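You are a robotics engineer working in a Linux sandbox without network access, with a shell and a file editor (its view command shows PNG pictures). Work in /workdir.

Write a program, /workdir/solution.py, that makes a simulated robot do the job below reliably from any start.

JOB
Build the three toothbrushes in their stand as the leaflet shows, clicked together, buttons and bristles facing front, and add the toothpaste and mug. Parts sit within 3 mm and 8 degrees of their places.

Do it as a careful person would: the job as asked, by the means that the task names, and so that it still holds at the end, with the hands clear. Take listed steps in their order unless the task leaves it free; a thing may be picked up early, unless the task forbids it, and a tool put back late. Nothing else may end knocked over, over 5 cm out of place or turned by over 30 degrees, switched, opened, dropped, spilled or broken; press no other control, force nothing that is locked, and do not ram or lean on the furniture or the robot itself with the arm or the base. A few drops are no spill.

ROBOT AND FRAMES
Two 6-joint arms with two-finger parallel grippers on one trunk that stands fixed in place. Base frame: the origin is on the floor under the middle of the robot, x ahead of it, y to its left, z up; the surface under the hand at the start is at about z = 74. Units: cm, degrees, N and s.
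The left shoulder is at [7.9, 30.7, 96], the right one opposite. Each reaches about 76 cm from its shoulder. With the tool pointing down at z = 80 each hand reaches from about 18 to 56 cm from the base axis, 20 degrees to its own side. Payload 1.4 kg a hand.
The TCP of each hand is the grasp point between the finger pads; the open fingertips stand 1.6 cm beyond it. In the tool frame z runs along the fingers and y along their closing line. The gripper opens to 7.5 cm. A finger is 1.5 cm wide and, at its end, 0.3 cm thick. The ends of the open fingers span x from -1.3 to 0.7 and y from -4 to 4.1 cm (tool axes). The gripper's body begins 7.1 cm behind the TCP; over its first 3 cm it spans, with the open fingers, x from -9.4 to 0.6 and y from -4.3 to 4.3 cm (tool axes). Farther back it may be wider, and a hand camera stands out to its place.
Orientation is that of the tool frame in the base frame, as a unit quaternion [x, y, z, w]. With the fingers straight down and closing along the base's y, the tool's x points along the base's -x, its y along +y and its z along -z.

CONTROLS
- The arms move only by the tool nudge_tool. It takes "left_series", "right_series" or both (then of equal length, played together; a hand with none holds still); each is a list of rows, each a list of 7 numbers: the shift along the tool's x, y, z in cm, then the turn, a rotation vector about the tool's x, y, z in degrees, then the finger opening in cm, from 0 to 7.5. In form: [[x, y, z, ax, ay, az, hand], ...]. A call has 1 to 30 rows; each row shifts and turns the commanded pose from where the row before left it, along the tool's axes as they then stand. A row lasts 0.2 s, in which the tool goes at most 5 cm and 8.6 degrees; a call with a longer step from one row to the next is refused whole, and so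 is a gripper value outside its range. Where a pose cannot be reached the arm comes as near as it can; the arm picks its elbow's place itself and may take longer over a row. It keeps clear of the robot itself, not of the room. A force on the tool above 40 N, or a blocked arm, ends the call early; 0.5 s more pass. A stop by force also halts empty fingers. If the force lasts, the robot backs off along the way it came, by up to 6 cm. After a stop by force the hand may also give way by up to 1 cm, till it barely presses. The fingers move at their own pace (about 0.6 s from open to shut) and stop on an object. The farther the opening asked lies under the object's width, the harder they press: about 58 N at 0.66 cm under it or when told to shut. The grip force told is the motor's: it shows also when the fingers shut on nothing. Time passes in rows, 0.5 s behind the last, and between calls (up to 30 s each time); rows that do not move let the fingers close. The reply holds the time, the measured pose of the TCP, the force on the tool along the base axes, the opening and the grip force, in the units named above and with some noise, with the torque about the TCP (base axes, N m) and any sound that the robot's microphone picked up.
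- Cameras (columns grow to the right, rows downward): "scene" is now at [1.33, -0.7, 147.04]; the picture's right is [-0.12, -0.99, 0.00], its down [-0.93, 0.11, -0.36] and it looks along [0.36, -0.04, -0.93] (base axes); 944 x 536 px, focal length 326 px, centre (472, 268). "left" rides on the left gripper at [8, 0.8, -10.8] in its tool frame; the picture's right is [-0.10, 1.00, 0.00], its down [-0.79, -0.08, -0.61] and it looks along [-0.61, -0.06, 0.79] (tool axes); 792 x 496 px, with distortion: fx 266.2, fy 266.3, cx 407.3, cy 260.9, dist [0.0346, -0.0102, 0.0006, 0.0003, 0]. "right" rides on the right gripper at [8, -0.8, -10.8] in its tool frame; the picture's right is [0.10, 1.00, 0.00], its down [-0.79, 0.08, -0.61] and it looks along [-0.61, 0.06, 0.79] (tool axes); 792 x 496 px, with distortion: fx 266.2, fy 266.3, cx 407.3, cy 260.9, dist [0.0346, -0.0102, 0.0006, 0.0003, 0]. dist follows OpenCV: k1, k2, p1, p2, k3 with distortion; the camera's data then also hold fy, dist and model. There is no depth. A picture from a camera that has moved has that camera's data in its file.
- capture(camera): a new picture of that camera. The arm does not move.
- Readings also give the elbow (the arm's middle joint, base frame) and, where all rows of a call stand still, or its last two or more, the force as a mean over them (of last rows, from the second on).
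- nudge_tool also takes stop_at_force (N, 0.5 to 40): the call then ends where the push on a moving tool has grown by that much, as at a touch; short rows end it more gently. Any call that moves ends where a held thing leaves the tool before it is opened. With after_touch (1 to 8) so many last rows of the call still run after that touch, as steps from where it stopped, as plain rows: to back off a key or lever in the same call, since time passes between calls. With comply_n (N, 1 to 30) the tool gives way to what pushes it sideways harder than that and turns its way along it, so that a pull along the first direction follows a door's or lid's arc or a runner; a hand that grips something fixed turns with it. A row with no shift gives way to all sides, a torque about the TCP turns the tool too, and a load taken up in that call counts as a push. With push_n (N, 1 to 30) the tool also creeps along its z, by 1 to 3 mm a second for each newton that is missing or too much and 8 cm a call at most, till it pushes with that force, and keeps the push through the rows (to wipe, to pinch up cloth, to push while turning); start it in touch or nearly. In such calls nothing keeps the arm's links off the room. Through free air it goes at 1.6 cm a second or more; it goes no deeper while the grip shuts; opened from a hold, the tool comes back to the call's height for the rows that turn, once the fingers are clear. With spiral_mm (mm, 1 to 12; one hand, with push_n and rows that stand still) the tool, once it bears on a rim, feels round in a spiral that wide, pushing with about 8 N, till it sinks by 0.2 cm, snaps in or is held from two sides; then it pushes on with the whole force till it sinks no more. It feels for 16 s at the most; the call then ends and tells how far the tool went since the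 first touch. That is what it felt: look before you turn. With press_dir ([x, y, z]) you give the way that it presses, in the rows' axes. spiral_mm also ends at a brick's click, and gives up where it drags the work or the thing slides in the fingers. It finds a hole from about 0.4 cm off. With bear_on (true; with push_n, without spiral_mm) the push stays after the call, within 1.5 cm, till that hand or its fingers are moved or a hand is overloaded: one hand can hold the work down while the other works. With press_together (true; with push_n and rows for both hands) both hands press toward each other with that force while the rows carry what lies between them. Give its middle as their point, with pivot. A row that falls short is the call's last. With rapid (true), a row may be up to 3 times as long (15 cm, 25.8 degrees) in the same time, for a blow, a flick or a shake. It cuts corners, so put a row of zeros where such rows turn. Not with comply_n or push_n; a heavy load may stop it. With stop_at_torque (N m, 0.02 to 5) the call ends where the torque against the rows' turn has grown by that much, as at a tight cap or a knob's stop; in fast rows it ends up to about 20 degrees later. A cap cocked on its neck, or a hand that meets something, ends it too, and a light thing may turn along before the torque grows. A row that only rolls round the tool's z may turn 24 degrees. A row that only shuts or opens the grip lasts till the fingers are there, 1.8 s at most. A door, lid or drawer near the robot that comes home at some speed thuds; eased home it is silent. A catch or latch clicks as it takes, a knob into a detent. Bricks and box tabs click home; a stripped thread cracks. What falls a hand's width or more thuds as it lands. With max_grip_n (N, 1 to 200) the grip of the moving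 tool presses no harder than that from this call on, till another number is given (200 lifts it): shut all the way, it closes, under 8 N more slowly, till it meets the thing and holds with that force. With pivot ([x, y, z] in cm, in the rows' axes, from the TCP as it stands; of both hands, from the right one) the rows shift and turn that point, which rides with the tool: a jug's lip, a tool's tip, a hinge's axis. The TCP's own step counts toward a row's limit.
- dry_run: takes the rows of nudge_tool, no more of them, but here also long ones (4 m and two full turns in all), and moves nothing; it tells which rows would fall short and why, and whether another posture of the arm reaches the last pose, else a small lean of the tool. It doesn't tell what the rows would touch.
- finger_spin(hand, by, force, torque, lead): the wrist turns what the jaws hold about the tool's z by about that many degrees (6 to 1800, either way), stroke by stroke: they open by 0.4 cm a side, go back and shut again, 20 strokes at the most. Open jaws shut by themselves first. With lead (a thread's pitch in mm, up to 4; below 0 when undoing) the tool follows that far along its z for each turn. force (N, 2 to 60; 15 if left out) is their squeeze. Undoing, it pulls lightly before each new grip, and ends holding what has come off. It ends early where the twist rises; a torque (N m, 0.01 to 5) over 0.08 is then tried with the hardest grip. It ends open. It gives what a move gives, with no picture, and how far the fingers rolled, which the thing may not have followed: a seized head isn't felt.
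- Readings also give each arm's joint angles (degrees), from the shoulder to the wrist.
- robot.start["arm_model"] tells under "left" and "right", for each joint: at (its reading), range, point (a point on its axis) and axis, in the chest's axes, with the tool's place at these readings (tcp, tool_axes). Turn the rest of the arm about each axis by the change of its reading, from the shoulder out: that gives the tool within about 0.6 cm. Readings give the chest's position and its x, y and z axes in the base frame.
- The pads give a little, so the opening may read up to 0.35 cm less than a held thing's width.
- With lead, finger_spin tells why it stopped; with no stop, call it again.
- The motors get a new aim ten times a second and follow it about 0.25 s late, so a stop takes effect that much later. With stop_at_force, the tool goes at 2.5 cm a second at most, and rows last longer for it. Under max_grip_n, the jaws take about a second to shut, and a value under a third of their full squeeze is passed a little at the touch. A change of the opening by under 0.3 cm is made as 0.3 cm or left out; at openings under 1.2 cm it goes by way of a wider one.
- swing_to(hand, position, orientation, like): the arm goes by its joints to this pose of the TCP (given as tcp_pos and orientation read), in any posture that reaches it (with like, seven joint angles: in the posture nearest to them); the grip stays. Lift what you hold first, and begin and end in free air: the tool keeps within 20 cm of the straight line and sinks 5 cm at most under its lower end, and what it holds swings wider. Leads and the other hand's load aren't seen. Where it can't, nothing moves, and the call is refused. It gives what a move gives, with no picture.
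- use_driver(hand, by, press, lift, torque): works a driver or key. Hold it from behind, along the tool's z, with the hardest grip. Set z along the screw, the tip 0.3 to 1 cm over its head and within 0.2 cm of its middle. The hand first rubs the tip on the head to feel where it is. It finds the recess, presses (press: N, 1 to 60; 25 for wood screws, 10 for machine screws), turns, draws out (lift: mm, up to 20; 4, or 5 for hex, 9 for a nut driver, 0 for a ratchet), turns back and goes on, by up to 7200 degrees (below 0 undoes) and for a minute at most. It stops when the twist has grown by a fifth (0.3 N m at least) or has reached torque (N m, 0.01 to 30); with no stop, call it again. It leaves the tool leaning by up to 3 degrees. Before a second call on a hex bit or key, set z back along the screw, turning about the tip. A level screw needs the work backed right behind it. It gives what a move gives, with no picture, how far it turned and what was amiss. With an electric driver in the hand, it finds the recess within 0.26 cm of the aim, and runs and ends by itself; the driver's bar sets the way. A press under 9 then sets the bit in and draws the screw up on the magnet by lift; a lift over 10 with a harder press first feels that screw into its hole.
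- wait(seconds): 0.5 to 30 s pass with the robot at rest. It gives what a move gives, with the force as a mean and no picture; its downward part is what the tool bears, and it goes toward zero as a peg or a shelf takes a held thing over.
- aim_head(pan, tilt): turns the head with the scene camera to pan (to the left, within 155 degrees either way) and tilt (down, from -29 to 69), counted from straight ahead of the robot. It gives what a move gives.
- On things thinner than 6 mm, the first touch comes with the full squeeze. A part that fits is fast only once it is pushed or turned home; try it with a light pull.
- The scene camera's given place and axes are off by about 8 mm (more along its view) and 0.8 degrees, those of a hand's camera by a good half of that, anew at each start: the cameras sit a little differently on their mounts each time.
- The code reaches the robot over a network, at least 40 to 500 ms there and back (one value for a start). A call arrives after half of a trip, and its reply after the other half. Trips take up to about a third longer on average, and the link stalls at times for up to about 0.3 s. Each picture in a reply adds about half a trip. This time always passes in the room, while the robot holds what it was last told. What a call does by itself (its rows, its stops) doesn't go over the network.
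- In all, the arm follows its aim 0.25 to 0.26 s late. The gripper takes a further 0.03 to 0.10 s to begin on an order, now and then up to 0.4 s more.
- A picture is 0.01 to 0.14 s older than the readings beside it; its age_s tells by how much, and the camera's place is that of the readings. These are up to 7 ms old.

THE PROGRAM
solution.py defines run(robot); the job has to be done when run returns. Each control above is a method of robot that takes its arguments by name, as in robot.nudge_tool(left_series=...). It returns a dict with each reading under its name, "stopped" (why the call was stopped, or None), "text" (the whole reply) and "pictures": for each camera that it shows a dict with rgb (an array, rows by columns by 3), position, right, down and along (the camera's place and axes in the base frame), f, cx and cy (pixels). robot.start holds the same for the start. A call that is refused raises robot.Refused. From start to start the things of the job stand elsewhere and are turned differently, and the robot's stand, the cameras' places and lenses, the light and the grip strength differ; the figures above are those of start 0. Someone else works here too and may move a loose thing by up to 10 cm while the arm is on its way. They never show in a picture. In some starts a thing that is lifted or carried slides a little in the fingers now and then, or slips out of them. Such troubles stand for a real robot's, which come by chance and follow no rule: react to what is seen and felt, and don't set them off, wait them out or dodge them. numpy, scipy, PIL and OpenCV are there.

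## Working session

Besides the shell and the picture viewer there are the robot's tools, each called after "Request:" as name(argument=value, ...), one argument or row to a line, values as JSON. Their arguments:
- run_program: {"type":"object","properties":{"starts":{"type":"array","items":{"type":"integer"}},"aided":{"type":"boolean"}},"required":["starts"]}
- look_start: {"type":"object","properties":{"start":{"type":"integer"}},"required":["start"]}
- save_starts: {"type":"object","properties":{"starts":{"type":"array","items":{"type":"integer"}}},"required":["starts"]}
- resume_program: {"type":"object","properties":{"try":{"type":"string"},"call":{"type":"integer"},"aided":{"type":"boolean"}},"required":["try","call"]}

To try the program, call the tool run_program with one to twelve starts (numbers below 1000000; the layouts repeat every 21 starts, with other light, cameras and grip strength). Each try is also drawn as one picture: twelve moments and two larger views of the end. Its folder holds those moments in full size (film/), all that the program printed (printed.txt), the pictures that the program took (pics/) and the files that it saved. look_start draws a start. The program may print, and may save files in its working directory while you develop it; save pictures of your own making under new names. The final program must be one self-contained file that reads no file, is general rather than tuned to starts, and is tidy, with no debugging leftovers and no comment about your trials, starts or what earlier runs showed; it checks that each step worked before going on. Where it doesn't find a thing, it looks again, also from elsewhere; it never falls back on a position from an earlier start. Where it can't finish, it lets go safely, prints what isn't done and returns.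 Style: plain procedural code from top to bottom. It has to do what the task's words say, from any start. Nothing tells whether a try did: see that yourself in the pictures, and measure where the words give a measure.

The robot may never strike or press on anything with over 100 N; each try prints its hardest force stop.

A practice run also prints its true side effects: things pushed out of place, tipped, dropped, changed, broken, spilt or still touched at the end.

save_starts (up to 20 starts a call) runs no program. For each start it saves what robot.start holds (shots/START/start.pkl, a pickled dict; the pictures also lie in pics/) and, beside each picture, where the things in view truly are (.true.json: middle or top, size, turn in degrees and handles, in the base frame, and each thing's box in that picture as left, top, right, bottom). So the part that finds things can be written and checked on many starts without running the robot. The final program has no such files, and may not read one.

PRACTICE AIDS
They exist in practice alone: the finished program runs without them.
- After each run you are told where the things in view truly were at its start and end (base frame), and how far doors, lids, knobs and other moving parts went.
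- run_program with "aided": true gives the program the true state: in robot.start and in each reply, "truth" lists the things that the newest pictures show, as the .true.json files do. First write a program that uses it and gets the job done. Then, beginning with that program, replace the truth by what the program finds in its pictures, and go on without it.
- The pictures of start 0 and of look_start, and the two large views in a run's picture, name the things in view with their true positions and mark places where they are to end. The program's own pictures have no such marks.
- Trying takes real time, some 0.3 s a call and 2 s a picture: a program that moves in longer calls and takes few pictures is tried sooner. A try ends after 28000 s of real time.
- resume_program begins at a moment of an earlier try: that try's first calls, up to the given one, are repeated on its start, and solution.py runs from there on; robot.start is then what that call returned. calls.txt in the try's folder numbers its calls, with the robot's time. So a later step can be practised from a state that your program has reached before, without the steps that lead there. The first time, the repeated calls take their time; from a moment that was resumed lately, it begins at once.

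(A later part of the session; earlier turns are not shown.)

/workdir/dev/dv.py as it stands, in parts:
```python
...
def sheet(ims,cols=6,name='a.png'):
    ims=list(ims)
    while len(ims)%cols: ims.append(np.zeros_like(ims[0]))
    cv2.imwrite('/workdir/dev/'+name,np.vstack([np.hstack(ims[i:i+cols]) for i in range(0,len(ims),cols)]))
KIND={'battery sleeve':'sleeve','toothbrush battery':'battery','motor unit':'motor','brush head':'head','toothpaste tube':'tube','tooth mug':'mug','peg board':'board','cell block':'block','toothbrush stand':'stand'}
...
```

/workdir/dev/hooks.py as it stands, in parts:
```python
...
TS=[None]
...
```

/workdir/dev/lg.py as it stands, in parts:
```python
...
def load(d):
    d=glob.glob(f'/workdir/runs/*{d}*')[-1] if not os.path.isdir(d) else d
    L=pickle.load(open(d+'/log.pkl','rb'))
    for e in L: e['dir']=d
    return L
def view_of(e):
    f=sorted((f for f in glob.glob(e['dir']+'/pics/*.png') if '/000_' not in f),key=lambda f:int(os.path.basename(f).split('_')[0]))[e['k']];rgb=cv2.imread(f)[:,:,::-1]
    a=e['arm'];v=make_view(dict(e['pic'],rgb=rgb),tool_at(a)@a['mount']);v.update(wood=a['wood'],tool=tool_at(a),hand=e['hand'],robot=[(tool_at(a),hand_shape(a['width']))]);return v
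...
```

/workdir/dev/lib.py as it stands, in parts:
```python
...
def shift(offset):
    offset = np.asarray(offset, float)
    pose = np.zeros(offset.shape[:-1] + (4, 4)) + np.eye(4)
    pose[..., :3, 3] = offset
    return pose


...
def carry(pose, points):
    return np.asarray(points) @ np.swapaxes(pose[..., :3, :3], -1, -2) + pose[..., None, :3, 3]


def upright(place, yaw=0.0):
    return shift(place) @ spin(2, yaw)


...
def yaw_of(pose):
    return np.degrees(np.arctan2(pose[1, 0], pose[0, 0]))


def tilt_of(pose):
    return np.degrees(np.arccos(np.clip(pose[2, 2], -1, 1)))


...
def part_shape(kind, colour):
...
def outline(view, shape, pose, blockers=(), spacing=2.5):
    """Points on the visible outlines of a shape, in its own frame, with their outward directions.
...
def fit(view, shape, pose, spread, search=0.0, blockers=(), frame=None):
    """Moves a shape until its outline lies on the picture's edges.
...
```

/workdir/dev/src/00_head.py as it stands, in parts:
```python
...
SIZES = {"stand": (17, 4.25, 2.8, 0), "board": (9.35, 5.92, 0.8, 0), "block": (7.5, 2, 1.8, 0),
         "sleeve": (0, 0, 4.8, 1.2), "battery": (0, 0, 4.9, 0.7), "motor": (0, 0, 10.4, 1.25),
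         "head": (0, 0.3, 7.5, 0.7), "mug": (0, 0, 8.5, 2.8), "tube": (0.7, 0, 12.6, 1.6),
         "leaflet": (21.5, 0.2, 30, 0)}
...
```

View /workdir/dev/a.png

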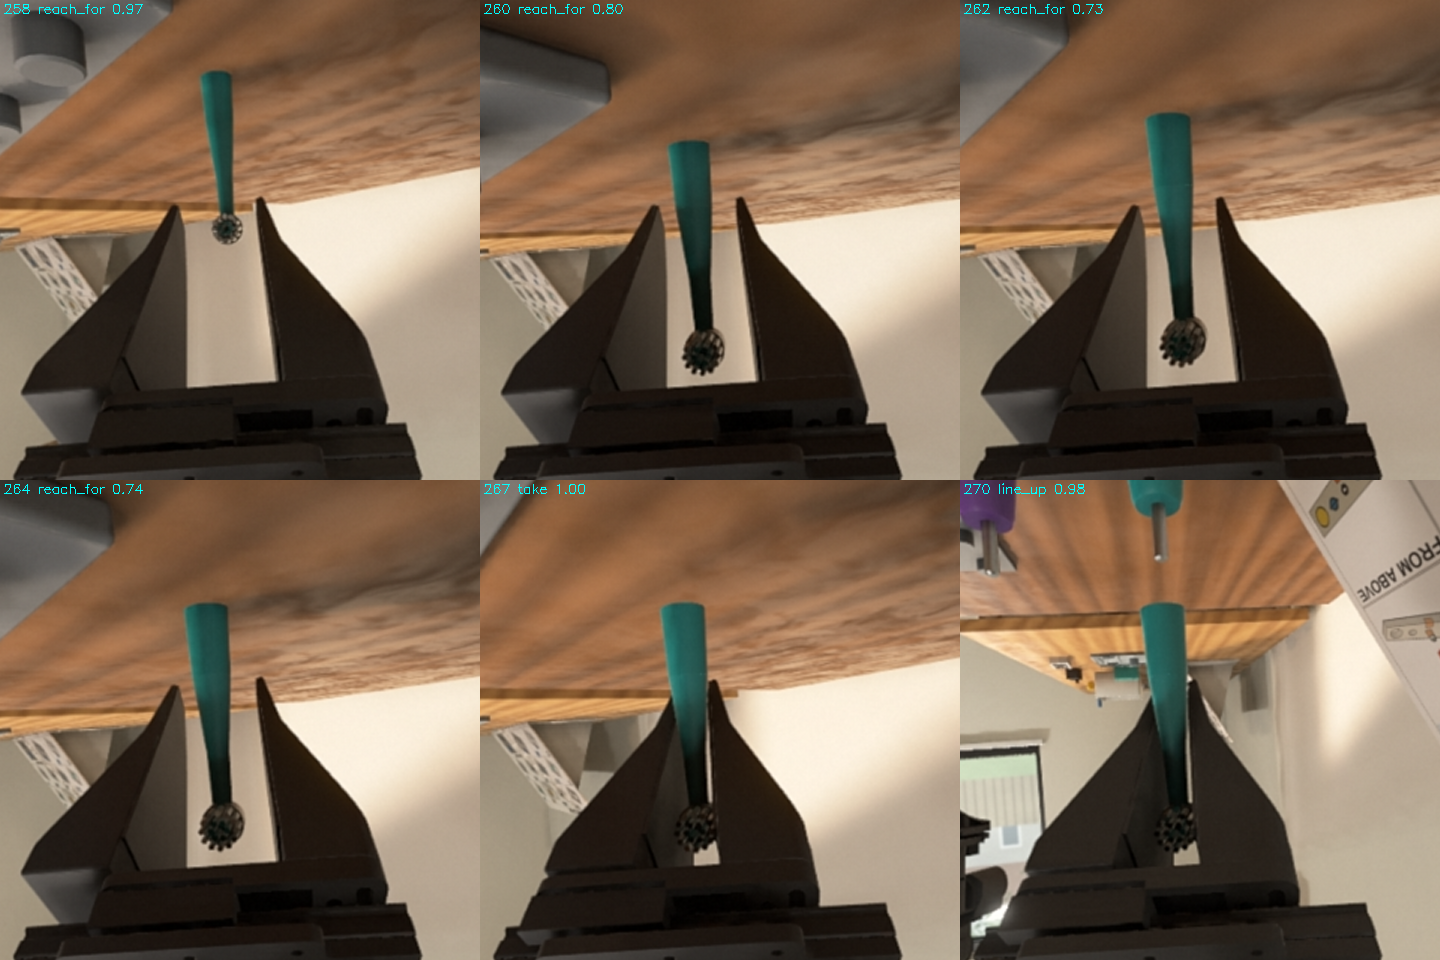

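```bash
cd /workdir/dev; cat dv.py | head -40; cat src/20_shapes.py src/30_vision.py
```

```text
import pickle,glob,json,sys,time
from lib import *
np.set_printoptions(precision=2,suppress=True,linewidth=220)
def draw(view,results,pad=20,size=330,tag=''):
    px=np.concatenate([r['line']['pixels'] for r in results if 'line' in r]) if any('line' in r for r in results) else np.array([[300,200],[500,300]])
    c=(px.min(0)+px.max(0))/2;half=(px.max(0)-px.min(0)).max()/2+pad;k=size/2/half
    g=(np.stack(np.meshgrid(np.arange(size),np.arange(size)),-1)-size/2)/k+c
    im=np.ascontiguousarray(cv2.remap(view['rgb'],g.astype(np.float32),None,cv2.INTER_CUBIC).clip(0,255).astype(np.uint8)[:,:,::-1])
    for r in results:
        if 'line' not in r: continue
        for u,f in zip(r['line']['pixels'],r['found']): cv2.circle(im,tuple((((u-c)*k+size/2)*16).astype(int)),12,(0,255,0) if f else (0,0,255),-1,cv2.LINE_AA,4)
    cv2.putText(im,tag,(3,13),0,.45,(255,255,0),1);return im
def sheet(ims,cols=6,name='a.png'):
    ims=list(ims)
    while len(ims)%cols: ims.append(np.zeros_like(ims[0]))
    cv2.imwrite('/workdir/dev/'+name,np.vstack([np.hstack(ims[i:i+cols]) for i in range(0,len(ims),cols)]))
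KIND={'battery sleeve':'sleeve','toothbrush battery':'battery','motor unit':'motor','brush head':'head','toothpaste tube':'tube','tooth mug':'mug','peg board':'board','cell block':'block','toothbrush stand':'stand'}
def tpose(t): return upright([*t['centre'][:2],t['foot_top_z'][0]],t['yaw'])
# ---------------------------------------------------------------- shapes, as sets of convex solids

def solid(points, colour, traced=True):
    """The convex hull of points. The outline of a traced solid is looked for in pictures."""
    points = np.asarray(points, float)
    hull = ConvexHull(points)
    faces = hull.equations
    edges, sides = [], []
    for face, (corners, neighbours) in enumerate(zip(hull.simplices, hull.neighbors)):
        for k, other in enumerate(neighbours):
            if other > face and faces[face, :3] @ faces[other, :3] < 1 - 1e-9:
                edges.append(points[np.delete(corners, k)])
                sides.append(faces[[face, other]])
    middle = (points.min(0) + points.max(0)) / 2
    return dict(colour=colour, traced=traced, points=points[hull.vertices], planes=np.unique(faces.round(7), axis=0),
                edges=np.array(edges), sides=np.array(sides), middle=middle, size=norm(points - middle, axis=1).max())


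def lathe(profile, centre=(0, 0)):
    """Rings of points around a vertical axis, one for each (height, radius)."""
    angles = np.linspace(0, 2 * np.pi, 40, endpoint=False)
    return np.concatenate([np.c_[centre[0] + radius * np.cos(angles), centre[1] + radius * np.sin(angles),
                                 np.full(40, height)] for height, radius in profile])


def box(xs, ys, zs):
    return np.array([(x, y, z) for x in xs for y in ys for z in zs])


def hole(centre, radius, height):
    return solid(lathe([(height - 0.01, radius), (height + 0.01, radius)], centre), "shade")


def stand_shape():
    xs, ys = (-17, 17), (-4.25, 4.25)
    shape = [solid(box(xs, ys, (0, STAND_TOP - 0.02)), None, False),
             solid(box(xs, ys, (STAND_TOP - 0.02, STAND_TOP)), "white"),
             hole(TUBE_HOLE, 1.66, STAND_TOP), hole(MUG_HOLE, 2.86, STAND_TOP)]
    for colour, (x, y) in BRUSH_HOLES.items():
        shape.append(hole((x, y), 1.26, STAND_TOP))
        shape.append(solid(box((x - 1.4, x + 1.4), (-4.27, -2.19), (STAND_TOP - 0.01, STAND_TOP + 0.02)), colour))
        shape.append(solid(box((x - 1.4, x + 1.4), (-4.27, -4.2), (0.5, STAND_TOP)), colour, False))
    return shape


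def part_shape(kind, colour):
    if kind == "sleeve":
        return [solid(lathe([(0, 1.03), (0.17, 1.195), (4, 1.195)]), colour),
                solid(lathe([(4, 0.97), (4.76, 0.97)]), "white"), hole((0, 0), 0.745, 4.76)]
    if kind == "battery":
        return [solid(lathe([(0, 0.645), (0.05, 0.695), (3.85, 0.695)]), colour),
                solid(lathe([(3.85, 0.695), (4.86, 0.695)]), "white")]
    if kind == "motor":
        return [solid(lathe([(0, 1.24), (1.3, 1.25), (5.55, 1.215), (8.41, 0.875)]), colour),
                solid(lathe([(8.41, 0.245), (10.28, 0.245), (10.4, 0.14)]), "steel"),
                solid(box((-0.39, 0.39), (-1.32, -1.1), (3.32, 4.98)), "white")]
    if kind == "head":
        disc = carry(shift([0, 0, 6.8]) @ spin(0, 90), lathe([(-0.32, 0.68), (0.21, 0.68), (1.09, 0.605)]))
        return [solid(lathe([(0, 0.688), (2.1, 0.615), (4.4, 0.385)]), colour),
                solid(lathe([(4.4, 0.385), (6.25, 0.335)]), colour), solid(disc, "white")]
    if kind == "tube":
        sections = ((2.58, 1.52, 1.52), (6.15, 1.81, 1.35), (8.65, 2.09, 0.85), (11.15, 2.37, 0.34), (12.65, 2.4, 0.06))
        rings = [lathe([(height, 1)]) * [x, y, 1] for height, x, y in sections]
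        return [*(solid(np.r_[low, high], colour) for low, high in zip(rings, rings[1:])),
                solid(lathe([(0, 1.43), (0.17, 1.6), (2.5, 1.6), (2.58, 1.53)]), "white")]
    if kind == "mug":
        return [solid(lathe([(0, 2.55), (0.25, 2.8), (8.49, 2.8)]), colour), hole((0, 0), 2.58, 8.49)]
    x, y, height, _ = SIZES[kind]
    return [solid(box((-x, x), (-y, y), (0, height)), colour)]


def hand_shape(opening):
    """The fingers and the gripper's body in the tool frame."""
    shape = [solid(box((-9.4, 0.6), (-4.8, 4.8), (-12, -7.1)), "black", False)]
    joint = [(0.53, 0, -0.6), (0.53, 0.56, -0.6), (-2.5, 0, -0.6), (-2.5, 0.36, -0.6)]
    tip = np.r_[box((0.35, -0.79), (0, 0.31), (1.6,)), joint]
    root = np.r_[joint, [(0.7, 2.4, -4), (0.7, 2.7, -7.1), (0.7, 0.2, -7.1), (-9.4, 0.2, -7.1), (-9.4, 1.5, -7.1)]]
    for side in (1, -1):
        shape.append(solid((tip + [0, opening / 2, 0]) * [1, side, 1], "black"))
        shape.append(solid((root + [0, opening / 2, 0]) * [1, side, 1], "black", False))
    return shape


def shadow_shape(opening):
    """The gap between the fingers, where a held part is too dark to make out."""
    return [solid(np.concatenate([piece["points"] for piece in hand_shape(opening)[1:]]), None, False)]
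# ---------------------------------------------------------------- pictures

def camera_pose(picture):
    pose = shift(picture["position"])
    left, _, right = np.linalg.svd(np.array([picture["right"], picture["down"], picture["along"]]).T)
    pose[:3, :3] = left @ right
    return pose


def make_view(picture, pose):
    return dict(rgb=picture["rgb"].astype(np.float32), pose=pose,
                focal=np.array([picture["f"], picture.get("fy", picture["f"])]),
                centre=np.array([picture["cx"], picture["cy"]]) - 0.5, lens=picture.get("dist", np.zeros(5)))


def project(view, points):
    local = (points - view["pose"][:3, 3]) @ view["pose"][:3, :3]
    flat = local[..., :2] / np.maximum(local[..., 2:], 1e-3)
    square = np.minimum((flat ** 2).sum(-1, keepdims=True), 3.6)
    k1, k2, p1, p2, _ = view["lens"]
    skew = 2 * flat[..., :1] * flat[..., 1:] * [p1, p2] + (square + 2 * flat ** 2) * [p2, p1]
    return view["centre"] + view["focal"] * (flat * (1 + k1 * square + k2 * square ** 2) + skew)


def point_at(view, pixel, height):
    """Where the ray through a pixel meets a level plane."""
    flat = np.zeros(2)
    for _ in range(8):
        flat += (pixel - project(view, carry(view["pose"], [[*flat, 1]]))[0]) / view["focal"]
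    ray = view["pose"][:3, :3] @ [*flat, 1]
    return view["pose"][:3, 3] + ray * (height - view["pose"][2, 3]) / min(ray[2], -1e-6)


def in_picture(view, pixels, border=5):
    return ((pixels > border) & (pixels < np.array(view["rgb"].shape[1::-1]) - border)).all(-1)


def sample(image, pixels):
    return cv2.remap(image, pixels.astype(np.float32), None, cv2.INTER_LINEAR, borderMode=cv2.BORDER_REPLICATE)


def table_grid(xs, ys, pitch, height=TABLE):
    x, y = np.meshgrid(np.arange(*xs, pitch), np.arange(*ys, pitch))
    return np.stack([x, y, np.full(x.shape, height)], -1)


def wood_colour(view):
    """The colour of the table, which tells how this camera and this light tint things."""
    pixels = project(view, table_grid((26, 86), (-55, 55), 1.0))
    colours = sample(view["rgb"], pixels)[in_picture(view, pixels)] + 4
    red, blue = np.log(colours[:, [0, 2]] / colours[:, [1]]).T
    return np.median(colours[(red > 0.2) & (red < 0.55) & (blue < -0.2) & (blue > -0.7)], axis=0)


def ramp(value, low, high):
    return np.clip((value - low) / (high - low), 0, 1)


def likeness(rgb, colour, wood):
    """From 0 to 1, how well picture values fit a named colour."""
    level = np.log((rgb + 4) / wood)
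    red = level[..., 0] - level[..., 1] + WOOD_TINT[0]
    blue = level[..., 2] - level[..., 1] + WOOD_TINT[1]
    strength, light = np.hypot(red, blue), level[..., 1]
    if colour in HUES:
        hue, stray, least = HUES[colour]
        off = abs(wrap(np.degrees(np.arctan2(blue, red)) - hue))
        least = least * (1 - 0.55 * ramp(rgb.max(-1), 215, 255))
        return ramp(off, stray * 1.3, stray * 0.7) * ramp(strength, least * 0.8, least * 1.25) * ramp(light, -1.6, -1.1)
    plain = ramp(strength, 0.36, 0.2)
    if colour == "white":
        return plain * ramp(light, -0.3, 0.7)
    if colour == "grey":
        return ramp(np.hypot(red + 0.06, blue - 0.06), 0.22, 0.1) * ramp(light, -0.8, -0.4) * ramp(light, 0.9, 0.6)
    if colour == "steel":
        return plain * ramp(light, 0.8, 0.3)
    if colour == "black":
        return ramp(strength, 0.4, 0.22) * ramp(light, 0.5, -0.1)
    if colour == "wood":
        return ramp(np.hypot(red - WOOD_TINT[0], (blue - WOOD_TINT[1]) / 2), 0.17, 0.11)
    return ramp(light, 1.15, -0.35) * 1.5


# ---------------------------------------------------------------- fitting shapes to pictures

def hidden(eye, points, blockers):
    """Which points lie behind or in one of the blockers, a list of (pose, shape)."""
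    covered = np.zeros(len(points), bool)
    for pose, shape in blockers:
        start = carry(inv(pose), [eye])[0]
        rays = carry(inv(pose), points) - start
        lengths = norm(rays, axis=1)
        rays = rays / lengths[:, None]
        for piece in shape:
            near = np.flatnonzero(~covered & (norm(np.cross(rays, piece["middle"] - start), axis=1) < piece["size"]))
            if len(near):
                rate = rays[near] @ piece["planes"][:, :3].T + 1e-12
                depth = -(piece["planes"] @ [*start, 1]) / rate
                enter, leave = np.where(rate < 0, depth, 0).max(1), np.where(rate > 0, depth, np.inf).min(1)
                covered[near] = (enter < leave - 1e-4) & (enter < lengths[near] - 0.06)
    return covered


def outline(view, shape, pose, blockers=(), spacing=2.5):
    """Points on the visible outlines of a shape, in its own frame, with their outward directions.

    Their weights let the short ends of a part count beside its long sides.
    """
    eye = carry(inv(pose), [view["pose"][:3, 3]])[0]
    points, outward, colours = [], [], []
    for piece in shape:
        facing = piece["sides"] @ [*eye, 1] > 0
        edges = piece["edges"][facing[:, 0] != facing[:, 1]]
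        if not piece["traced"] or not len(edges):
            continue
        ends = unit(edges - eye)
        marks = np.r_[0, np.cumsum(norm(ends[:, 1] - ends[:, 0], axis=1))]
        count = int(np.clip(marks[-1] * view["focal"][0] / spacing, 8, 140))
        number_of, share = np.divmod(np.interp((np.arange(count) + 0.5) * marks[-1] / count, marks,
                                               np.arange(len(marks))), 1)
        start, end = edges[number_of.astype(int)].transpose(1, 0, 2)
        across = unit(np.cross(start - eye, end - eye))
        points.append(start + share[:, None] * (end - start))
        outward.append(across * np.sign(across @ (eye - piece["middle"]))[:, None])
        colours += [piece["colour"]] * count
    points, outward = np.concatenate(points), np.concatenate(outward)
    placed = carry(pose, points)
    pixels = project(view, placed)
    normals = unit(project(view, carry(pose, points + 0.01 * outward)) - pixels)
    seen = in_picture(view, pixels) & ~hidden(view["pose"][:3, 3], placed, [(pose, shape)])
    margin = 2 * outward * norm(points - eye, axis=1, keepdims=True) / view["focal"][0]
    for side in (1, -1):
        seen[seen] = ~hidden(view["pose"][:3, 3], carry(pose, (points + side * margin)[seen]), blockers)
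    colours, beyond = np.array(colours), eye + 3 * (points + margin - eye)
    for colour in set(colours):
        chosen = seen & (colours == colour)
        alike = [piece for piece in shape if piece["colour"] == colour]
        seen[chosen] = ~hidden(eye, beyond[chosen], [(np.eye(4), alike)])
    weights = (np.maximum(normals[seen] @ normals[seen].T, 0) ** 6).sum(1) ** -0.6
    return dict(points=points[seen], pixels=pixels[seen], normals=normals[seen], colours=colours[seen],
                weights=weights / weights.sum())


def sweep(view, line, reach, stride=1, gap=1.5):
    """The shift in pixels that best lays an outline on the picture, and how well it then fits."""
    steps = np.arange(-reach, reach + 1, stride)
    corner = np.floor(line["pixels"].min(0) - reach - gap - 2).astype(int)
    width, height = np.ceil(line["pixels"].max(0) + reach + gap + 3).astype(int) - corner
    patch = sample(view["rgb"], np.stack(np.meshgrid(np.arange(width), np.arange(height)), -1) + corner)
    charts = {colour: likeness(patch, colour, view["wood"]) for colour in set(line["colours"])}
    total = np.zeros((len(steps), len(steps)))
    pixels = line["pixels"] - corner
    for pixel, normal, colour, weight in zip(pixels, line["normals"], line["colours"], line["weights"]):
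        inner, outer = (charts[colour][y - reach:y + reach + 1:stride, x - reach:x + reach + 1:stride]
                        for x, y in np.round([pixel - gap * normal, pixel + gap * normal]).astype(int))
        total += weight * np.maximum(inner - outer, -0.15)
    row, column = np.unravel_index(total.argmax(), total.shape)
    return steps[[column, row]], total.max()


def find_edges(view, line, reach):
    """For each outline point, how far out along its normal its colour ends, and how clearly."""
    steps = np.arange(-reach - 3, reach + 3.01, 0.5)
    grid = line["pixels"][:, None] + steps[:, None] * line["normals"][:, None]
    along = line["normals"][:, None, ::-1] * [0.7, -0.7]
    rgb = sum(sample(view["rgb"], grid + k * along) for k in (-1, 0, 1)) / 3
    member = np.zeros(rgb.shape[:2])
    for colour in set(line["colours"]):
        chosen = line["colours"] == colour
        member[chosen] = likeness(rgb[chosen], colour, view["wood"])
    level = np.log(rgb + 12)
    sharp = ramp(norm(level[:, 4:-8] - level[:, 8:-4], axis=-1), 0.05, 0.3)
    fall = sharp * (0.3 + 0.7 * np.maximum(member[:, 3:-9] - member[:, 9:-3], -0.1))
    best = (fall * np.exp(-0.5 * (steps[6:-6] / (reach + 1)) ** 2)).argmax(1)
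    rows = np.arange(len(best))[:, None]
    window = ((rgb[rows, best[:, None] + np.arange(13)] + 4) / 255) ** 2.2
    contrast = window[:, :3].mean(1) - window[:, -3:].mean(1)
    slope = np.einsum("nsc,nc->ns", window[:, :-2] - window[:, 2:], contrast)
    slope = np.maximum(slope - 0.25 * slope.max(1, keepdims=True), 0) + 1e-12
    offsets = steps[6 + best] + slope @ np.arange(-2.5, 2.6, 0.5) / slope.sum(1)
    return offsets, fall[rows[:, 0], best]


def fit(view, shape, pose, spread, search=0.0, blockers=(), frame=None):
    """Moves a shape until its outline lies on the picture's edges.

    spread gives how far it may shift and turn along the axes of frame (its own, if None);
    search is how far off (cm) it may be at first. Returns the pose, the share of the outline
    that was found, the number of points found and how firmly they fix the pose.
    """
    frame = pose if frame is None else frame
    rider, step, prior = inv(frame) @ pose, np.zeros(7), np.r_[spread, EDGE_BLUR] ** -2
    scale = view["focal"][0] / norm(carry(pose, [shape[0]["middle"]])[0] - view["pose"][:3, 3])
    wide = int(np.clip(search * scale, 0, 70))
    reaches = [reach for reach in (14, 9, 6) if reach < 0.2 * wide * shape[0]["size"] ** 0.4] + [4, 3, 2, 1.5]
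    for reach in ([0] if wide > 2 else []) + reaches:
        line = outline(view, shape, frame @ motion(step[:6]) @ rider, blockers)
        if len(line["points"]) < 8:
            return dict(pose=pose, share=0.0, count=0)
        if reach:
            offsets, clear = find_edges(view, line, reach)
        else:
            offsets = line["normals"] @ sweep(view, line, wide, 1 + wide // 25, 1.5 + wide / 25)[0]
            clear = np.ones(len(offsets))
        edges = line["pixels"] + offsets[:, None] * line["normals"]
        trust = ramp(clear, 0.1, 0.35) * line["weights"] * min(len(offsets), 25) / 0.3 ** 2
        for _ in range(4):
            misses, rows = slopes(lambda s: s[6] + ((project(view, carry(frame @ motion(s[:6]) @ rider, line["points"]))
                                                     - edges) * line["normals"]).sum(1), step)
            weights = trust / (1 + (misses / (reach / 3 if reach else 99)) ** 2)
            firm = rows.T @ (rows * weights[:, None])
            step = step - np.linalg.solve(firm + np.diag(prior), rows.T @ (weights * misses) + prior * step)
    found = (abs(misses) < 0.9) & (clear > 0.15)
    firm = firm[:6, :6] - np.outer(firm[6, :6], firm[6, :6]) / (firm[6, 6] + prior[6])
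    return dict(pose=frame @ motion(step[:6]) @ rider, share=line["weights"] @ found, count=found.sum(), firm=firm)


def best_fit(fits):
    return max(fits, key=lambda seen: seen["share"])


def narrowed(spread, seen):
    """What is left of a spread after a fit."""
    return np.sqrt(np.diag(inv(seen["firm"] + np.diag(spread ** -2))))
```

```bash
cd /workdir/dev; cat > t99.py <<'E'
from lg import *
L=load('049_start154')
def ov(v,shape,poses,size=600,pad=25):
    ls=[outline(v,shape,p,v['robot']) for p in poses];px=np.concatenate([l['pixels'] for l in ls])
    c=(px.min(0)+px.max(0))/2;half=(px.max(0)-px.min(0)).max()/2+pad;k=size/2/half
    g=(np.stack(np.meshgrid(np.arange(size),np.arange(size)),-1)-size/2)/k+c
    im=np.ascontiguousarray(cv2.remap(v['rgb']**.7*5.3,g.astype(np.float32),None,cv2.INTER_CUBIC).clip(0,255).astype(np.uint8)[:,:,::-1])
    for l,col in zip(ls,[(0,0,255),(0,255,255)]):
        for u in l['pixels']: cv2.circle(im,tuple((((u-c)*k+size/2)*16).astype(int)),14,col,-1,cv2.LINE_AA,4)
    return im
ims=[]
for n,off in ((258,[-.91,1.01]),(264,[-1.29,1.77]),(267,[-1.36,1.85])):
    e=[e for e in L if e['n']==n][0];v=view_of(e);f=max(e['fits'],key=lambda f:f['share']);sh=part_shape('head','teal')
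    P=f['pose'];T=shift([*off,0])@P
    r=fit(v,sh,T,[.7,.7,.3,.3,.3,2],1.0,v['robot'],T@shift([0,0,3.75]))
    print(n,'cam',v['pose'][:3,3],'est',P[:3,3],f['share'],'refit',r['pose'][:3,3],r['share'],r['count'])
    ims.append(ov(v,sh,[P,r['pose']]))
sheet(ims,3)
E
python3 t99.py
```

```text
258 cam [33.11 -9.85 82.2 ] est [ 44.38 -24.09  74.48] 0.9659826769554835 refit [ 43.97 -23.58  73.6 ] 0.4552483590856489 57
264 cam [ 36.91 -13.69  78.33] est [ 45.46 -25.71  74.  ] 0.7435563325227097 refit [ 43.78 -23.35  73.08] 0.30464071483369254 52
267 cam [ 36.89 -13.64  80.57] est [ 45.33 -25.68  76.23] 0.9999999999999998 refit [ 43.86 -23.59  76.93] 0.8049236996774145 93
```

View /workdir/dev/a.png

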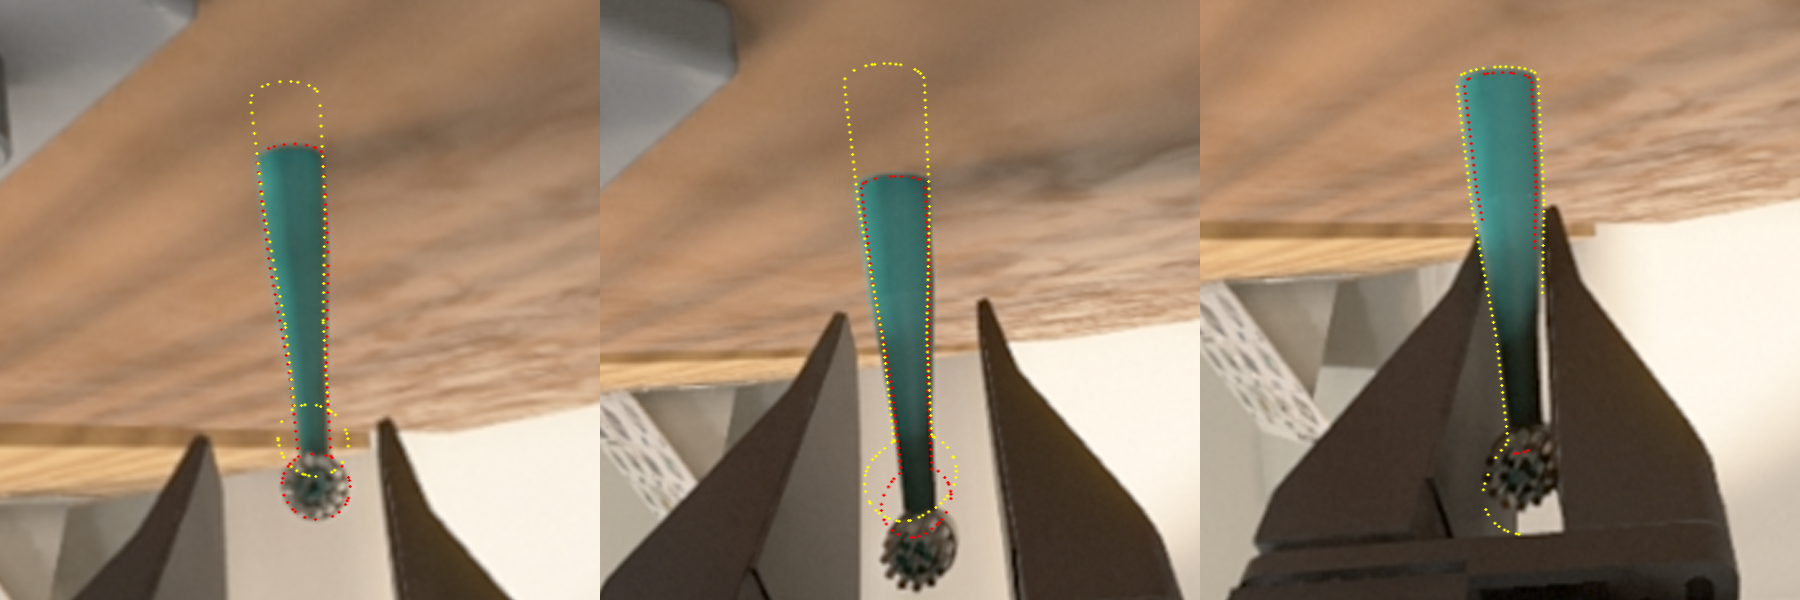

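```bash
cd /workdir/dev; cat log.py | head -60; ls /workdir/runs/*/log.pkl | sed 's/.*runs\///; s/_.*//' | uniq -c | tr '\n' ' '
```

```text
# ---- development logging
import pickle as _pk, time as _tm, sys as _sys, traceback as _tb
np.set_printoptions(precision=2,suppress=True,linewidth=200)
LOG=[];CUR=[None];TRUTH=[None];_F=open('notes.txt','w');_T0=_tm.time()
def note(*a): print(*a,file=_F,flush=True)
class Spy:
    def __init__(s,r): s.r=r;s.start=r.start;s.Refused=r.Refused;s.n=0;s.k=-1
    def __getattr__(s,k):
        f=getattr(s.r,k)
        def g(**kw):
            r=f(**kw);s.n+=1
            if k=='capture':
                s.k+=1;TRUTH[0]=r.get('truth');s.pic=r['pictures'][kw['camera']]
                if kw['camera']=='scene' and not hasattr(s,'saved') and TRUTH[0]: s.saved=1;_pk.dump(dict(pic=s.pic,truth=TRUTH[0]),open('scene.pkl','wb'))
            else:
                s.last=r
                extra=[l for l in r['text'].split('\n') if l and not l.startswith(('t:','stops so far','left_','right_','chest','head','left joints','right joints'))]
                if extra or r['stopped']: note('   #',s.n,'TEXT',str(extra)[:170])
            return r
        return g
_look=look
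def look(arm):
    q=arm['joints'];v=_look(arm);R=arm['robot'];fr=_sys._getframe(1)
    LOG.append(dict(n=R.n,k=R.k,where=fr.f_code.co_name if fr.f_code.co_name!='look_at' else fr.f_back.f_code.co_name,hand=arm['hand'],pic={k:x for k,x in R.pic.items() if k!='rgb'},truth=TRUTH[0],read=q,
       arm={k:arm[k] for k in('hand','joints','aim','lag','width','opening','mount','told_mount','model','doubt','wood')},extra=dict(table=W[0].get('table'),scene_error=W[0]['scene_error'],state=[(t['pegged'],t['yaw_doubt'],t['rough']) for t in W[0]['things']],cur=CUR[0]),load=arm['load'] and (arm['load'][0]['kind'],arm['load'][0]['colour'],arm['load'][1].copy()),
       things=[(t['kind'],t['colour'],None if t['pose'] is None else t['pose'].copy(),t['placed']) for t in W[0]['things']],fits=[]))
    v['n']=R.n;return v
_fit=fit
def fit(view,shape,pose,spread,search=0.0,blockers=(),frame=None):
    r=_fit(view,shape,pose,spread,search,blockers,frame)
    if LOG and view.get('n')==LOG[-1]['n'] and len(LOG[-1]['fits'])<22: LOG[-1]['fits'].append(dict(by=_sys._getframe(1).f_code.co_name,prior=pose,**{k:r[k] for k in('pose','share','count','found','blur') if k in r},**({'line':dict(pixels=r['line']['pixels'].astype(np.float32))} if 'line' in r else {})))
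    return r
W=[None];_nw=new_world
def new_world(robot): W[0]=_nw(robot);return W[0]
_run=run
def run(robot):
    try: _run(Spy(robot))
    except Exception: note(_tb.format_exc());print(_tb.format_exc()[-600:])
    finally:
        note('real',round(_tm.time()-_T0),'cpu',round(_tm.process_time()));_pk.dump(LOG,open('log.pkl','wb'));_pk.dump(SCENES,open('scenes.pkl','wb'))
_sv=scene_view;SCENES=[]
def scene_view(world):
    v=_sv(world);R=world['robot']
    SCENES.append(dict(n=R.n,k=R.k,view={k:x for k,x in v.items() if k not in('rgb','robot')},arms=[{k:a[k] for k in('hand','joints','model')} for a in world['arms']],truth=TRUTH[0],
       things=[(t['kind'],t['colour'],None if t['pose'] is None else t['pose'].copy(),t['placed']) for t in world['things']]))
    return v
      1 004       3 005       1 006       1 007       3 008       2 009       3 011       2 012       2 013       2 014       1 015       1 016       4 017       1 018       1 019       1 020       1 021       4 022       2 023       2 024       2 025      10 026       1 028      10 029       1 031       1 032       1 033      12 034       1 035       8 036      12 037       8 038      12 039      10 040       4 042       1 043      12 044       1 045      10 046       8 047       1 048      12 049 
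```

```bash
cd /workdir/dev; cat > t100.py <<'E'
from lg import *
NAMES={v:k for k,v in KIND.items()}
rows=[];tot=0
for d in sorted(glob.glob('/workdir/runs/0[34]*/log.pkl')):
    if int(d.split('/')[3][:3])<34: continue
    L=pickle.load(open(d,'rb'));TS=None
    for e in L:
        T=e['truth'] or []
        s=[t for t in T if t['name']=='toothbrush stand']
        if s: TS=upright([*s[0]['centre'][:2],74],s[0]['yaw'])
        F=[f for f in e['fits'] if f['by']=='see_part'][:3]
        if e['where']!='reach_for' or len(F)<3 or TS is None or e['extra'].get('cur') is None: continue
        k=e['things'][e['extra']['cur']][0];S=e['things'][0][2];M=TS@inv(upright([*S[:2,3],74],yaw_of(S)))
        c=[t for t in T if t['name']==NAMES[k]]
        if not c: continue
        tot+=1
        def err(p):
            mid=carry(M@p,[[0,0,SIZES[k][2]/2]])[0];return min(norm((t['centre']-mid)[:2]) for t in c)
        dz=[(f['pose']-f['prior'])[2,3] for f in F];raw=[f['share'] for f in F];pen=[r-max(abs(z)-.3,0) for r,z in zip(raw,dz)]
        a,b=np.argmax(raw),np.argmax(pen)
        if a!=b and raw[a]>.55: print(d.split('/')[3],e['n'],k,'tilt',round(tilt_of(F[0]['prior'])),f"raw {raw[a]:.2f} dz {dz[a]:.2f} err {err(F[a]['pose']):.2f} | chosen {raw[b]:.2f} dz {dz[b]:.2f} err {err(F[b]['pose']):.2f} | prior err {err(F[0]['prior']):.2f}")
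print(tot)
E
python3 t100.py
```

```text
034_start92 220 motor tilt 0 raw 0.99 dz 0.44 err 0.29 | chosen 0.99 dz 0.44 err 0.29 | prior err 0.13
034_start97 286 head tilt 0 raw 0.90 dz 0.58 err 0.54 | chosen 0.69 dz 0.04 err 1.53 | prior err 0.37
036_start102 352 mug tilt 0 raw 0.96 dz 0.31 err 0.06 | chosen 0.96 dz 0.31 err 0.06 | prior err 0.10
036_start97 327 head tilt 0 raw 0.91 dz 0.46 err 0.51 | chosen 0.81 dz -0.16 err 1.90 | prior err 0.34
038_start118 444 head tilt 0 raw 0.89 dz 0.46 err 0.36 | chosen 0.84 dz -0.07 err 1.76 | prior err 0.15
038_start120 295 motor tilt 0 raw 0.82 dz 0.35 err 0.31 | chosen 0.82 dz 0.35 err 0.31 | prior err 0.65
039_start124 286 motor tilt 92 raw 0.90 dz 0.53 err 0.52 | chosen 0.88 dz 0.06 err 0.69 | prior err 0.57
039_start124 288 motor tilt 92 raw 0.91 dz 0.44 err 0.55 | chosen 0.88 dz 0.05 err 0.67 | prior err 0.69
040_start133 360 head tilt 92 raw 0.92 dz 0.41 err 0.42 | chosen 0.83 dz 0.01 err 0.39 | prior err 0.33
040_start134 137 battery tilt 90 raw 0.78 dz -0.36 err 0.75 | chosen 0.76 dz 0.00 err 0.49 | prior err 1.33
040_start139 340 motor tilt 0 raw 0.93 dz 0.40 err 0.57 | chosen 0.93 dz 0.40 err 0.57 | prior err 0.65
040_start139 428 head tilt 0 raw 0.83 dz 0.45 err 0.46 | chosen 0.82 dz -0.14 err 1.93 | prior err 0.27
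047_start128 54 tube tilt 0 raw 0.84 dz 0.30 err 0.32 | chosen 0.84 dz 0.30 err 0.15 | prior err 0.36
049_start154 258 head tilt 0 raw 0.97 dz 0.48 err 0.26 | chosen 0.83 dz 0.02 err 1.36 | prior err 0.19
3599
```

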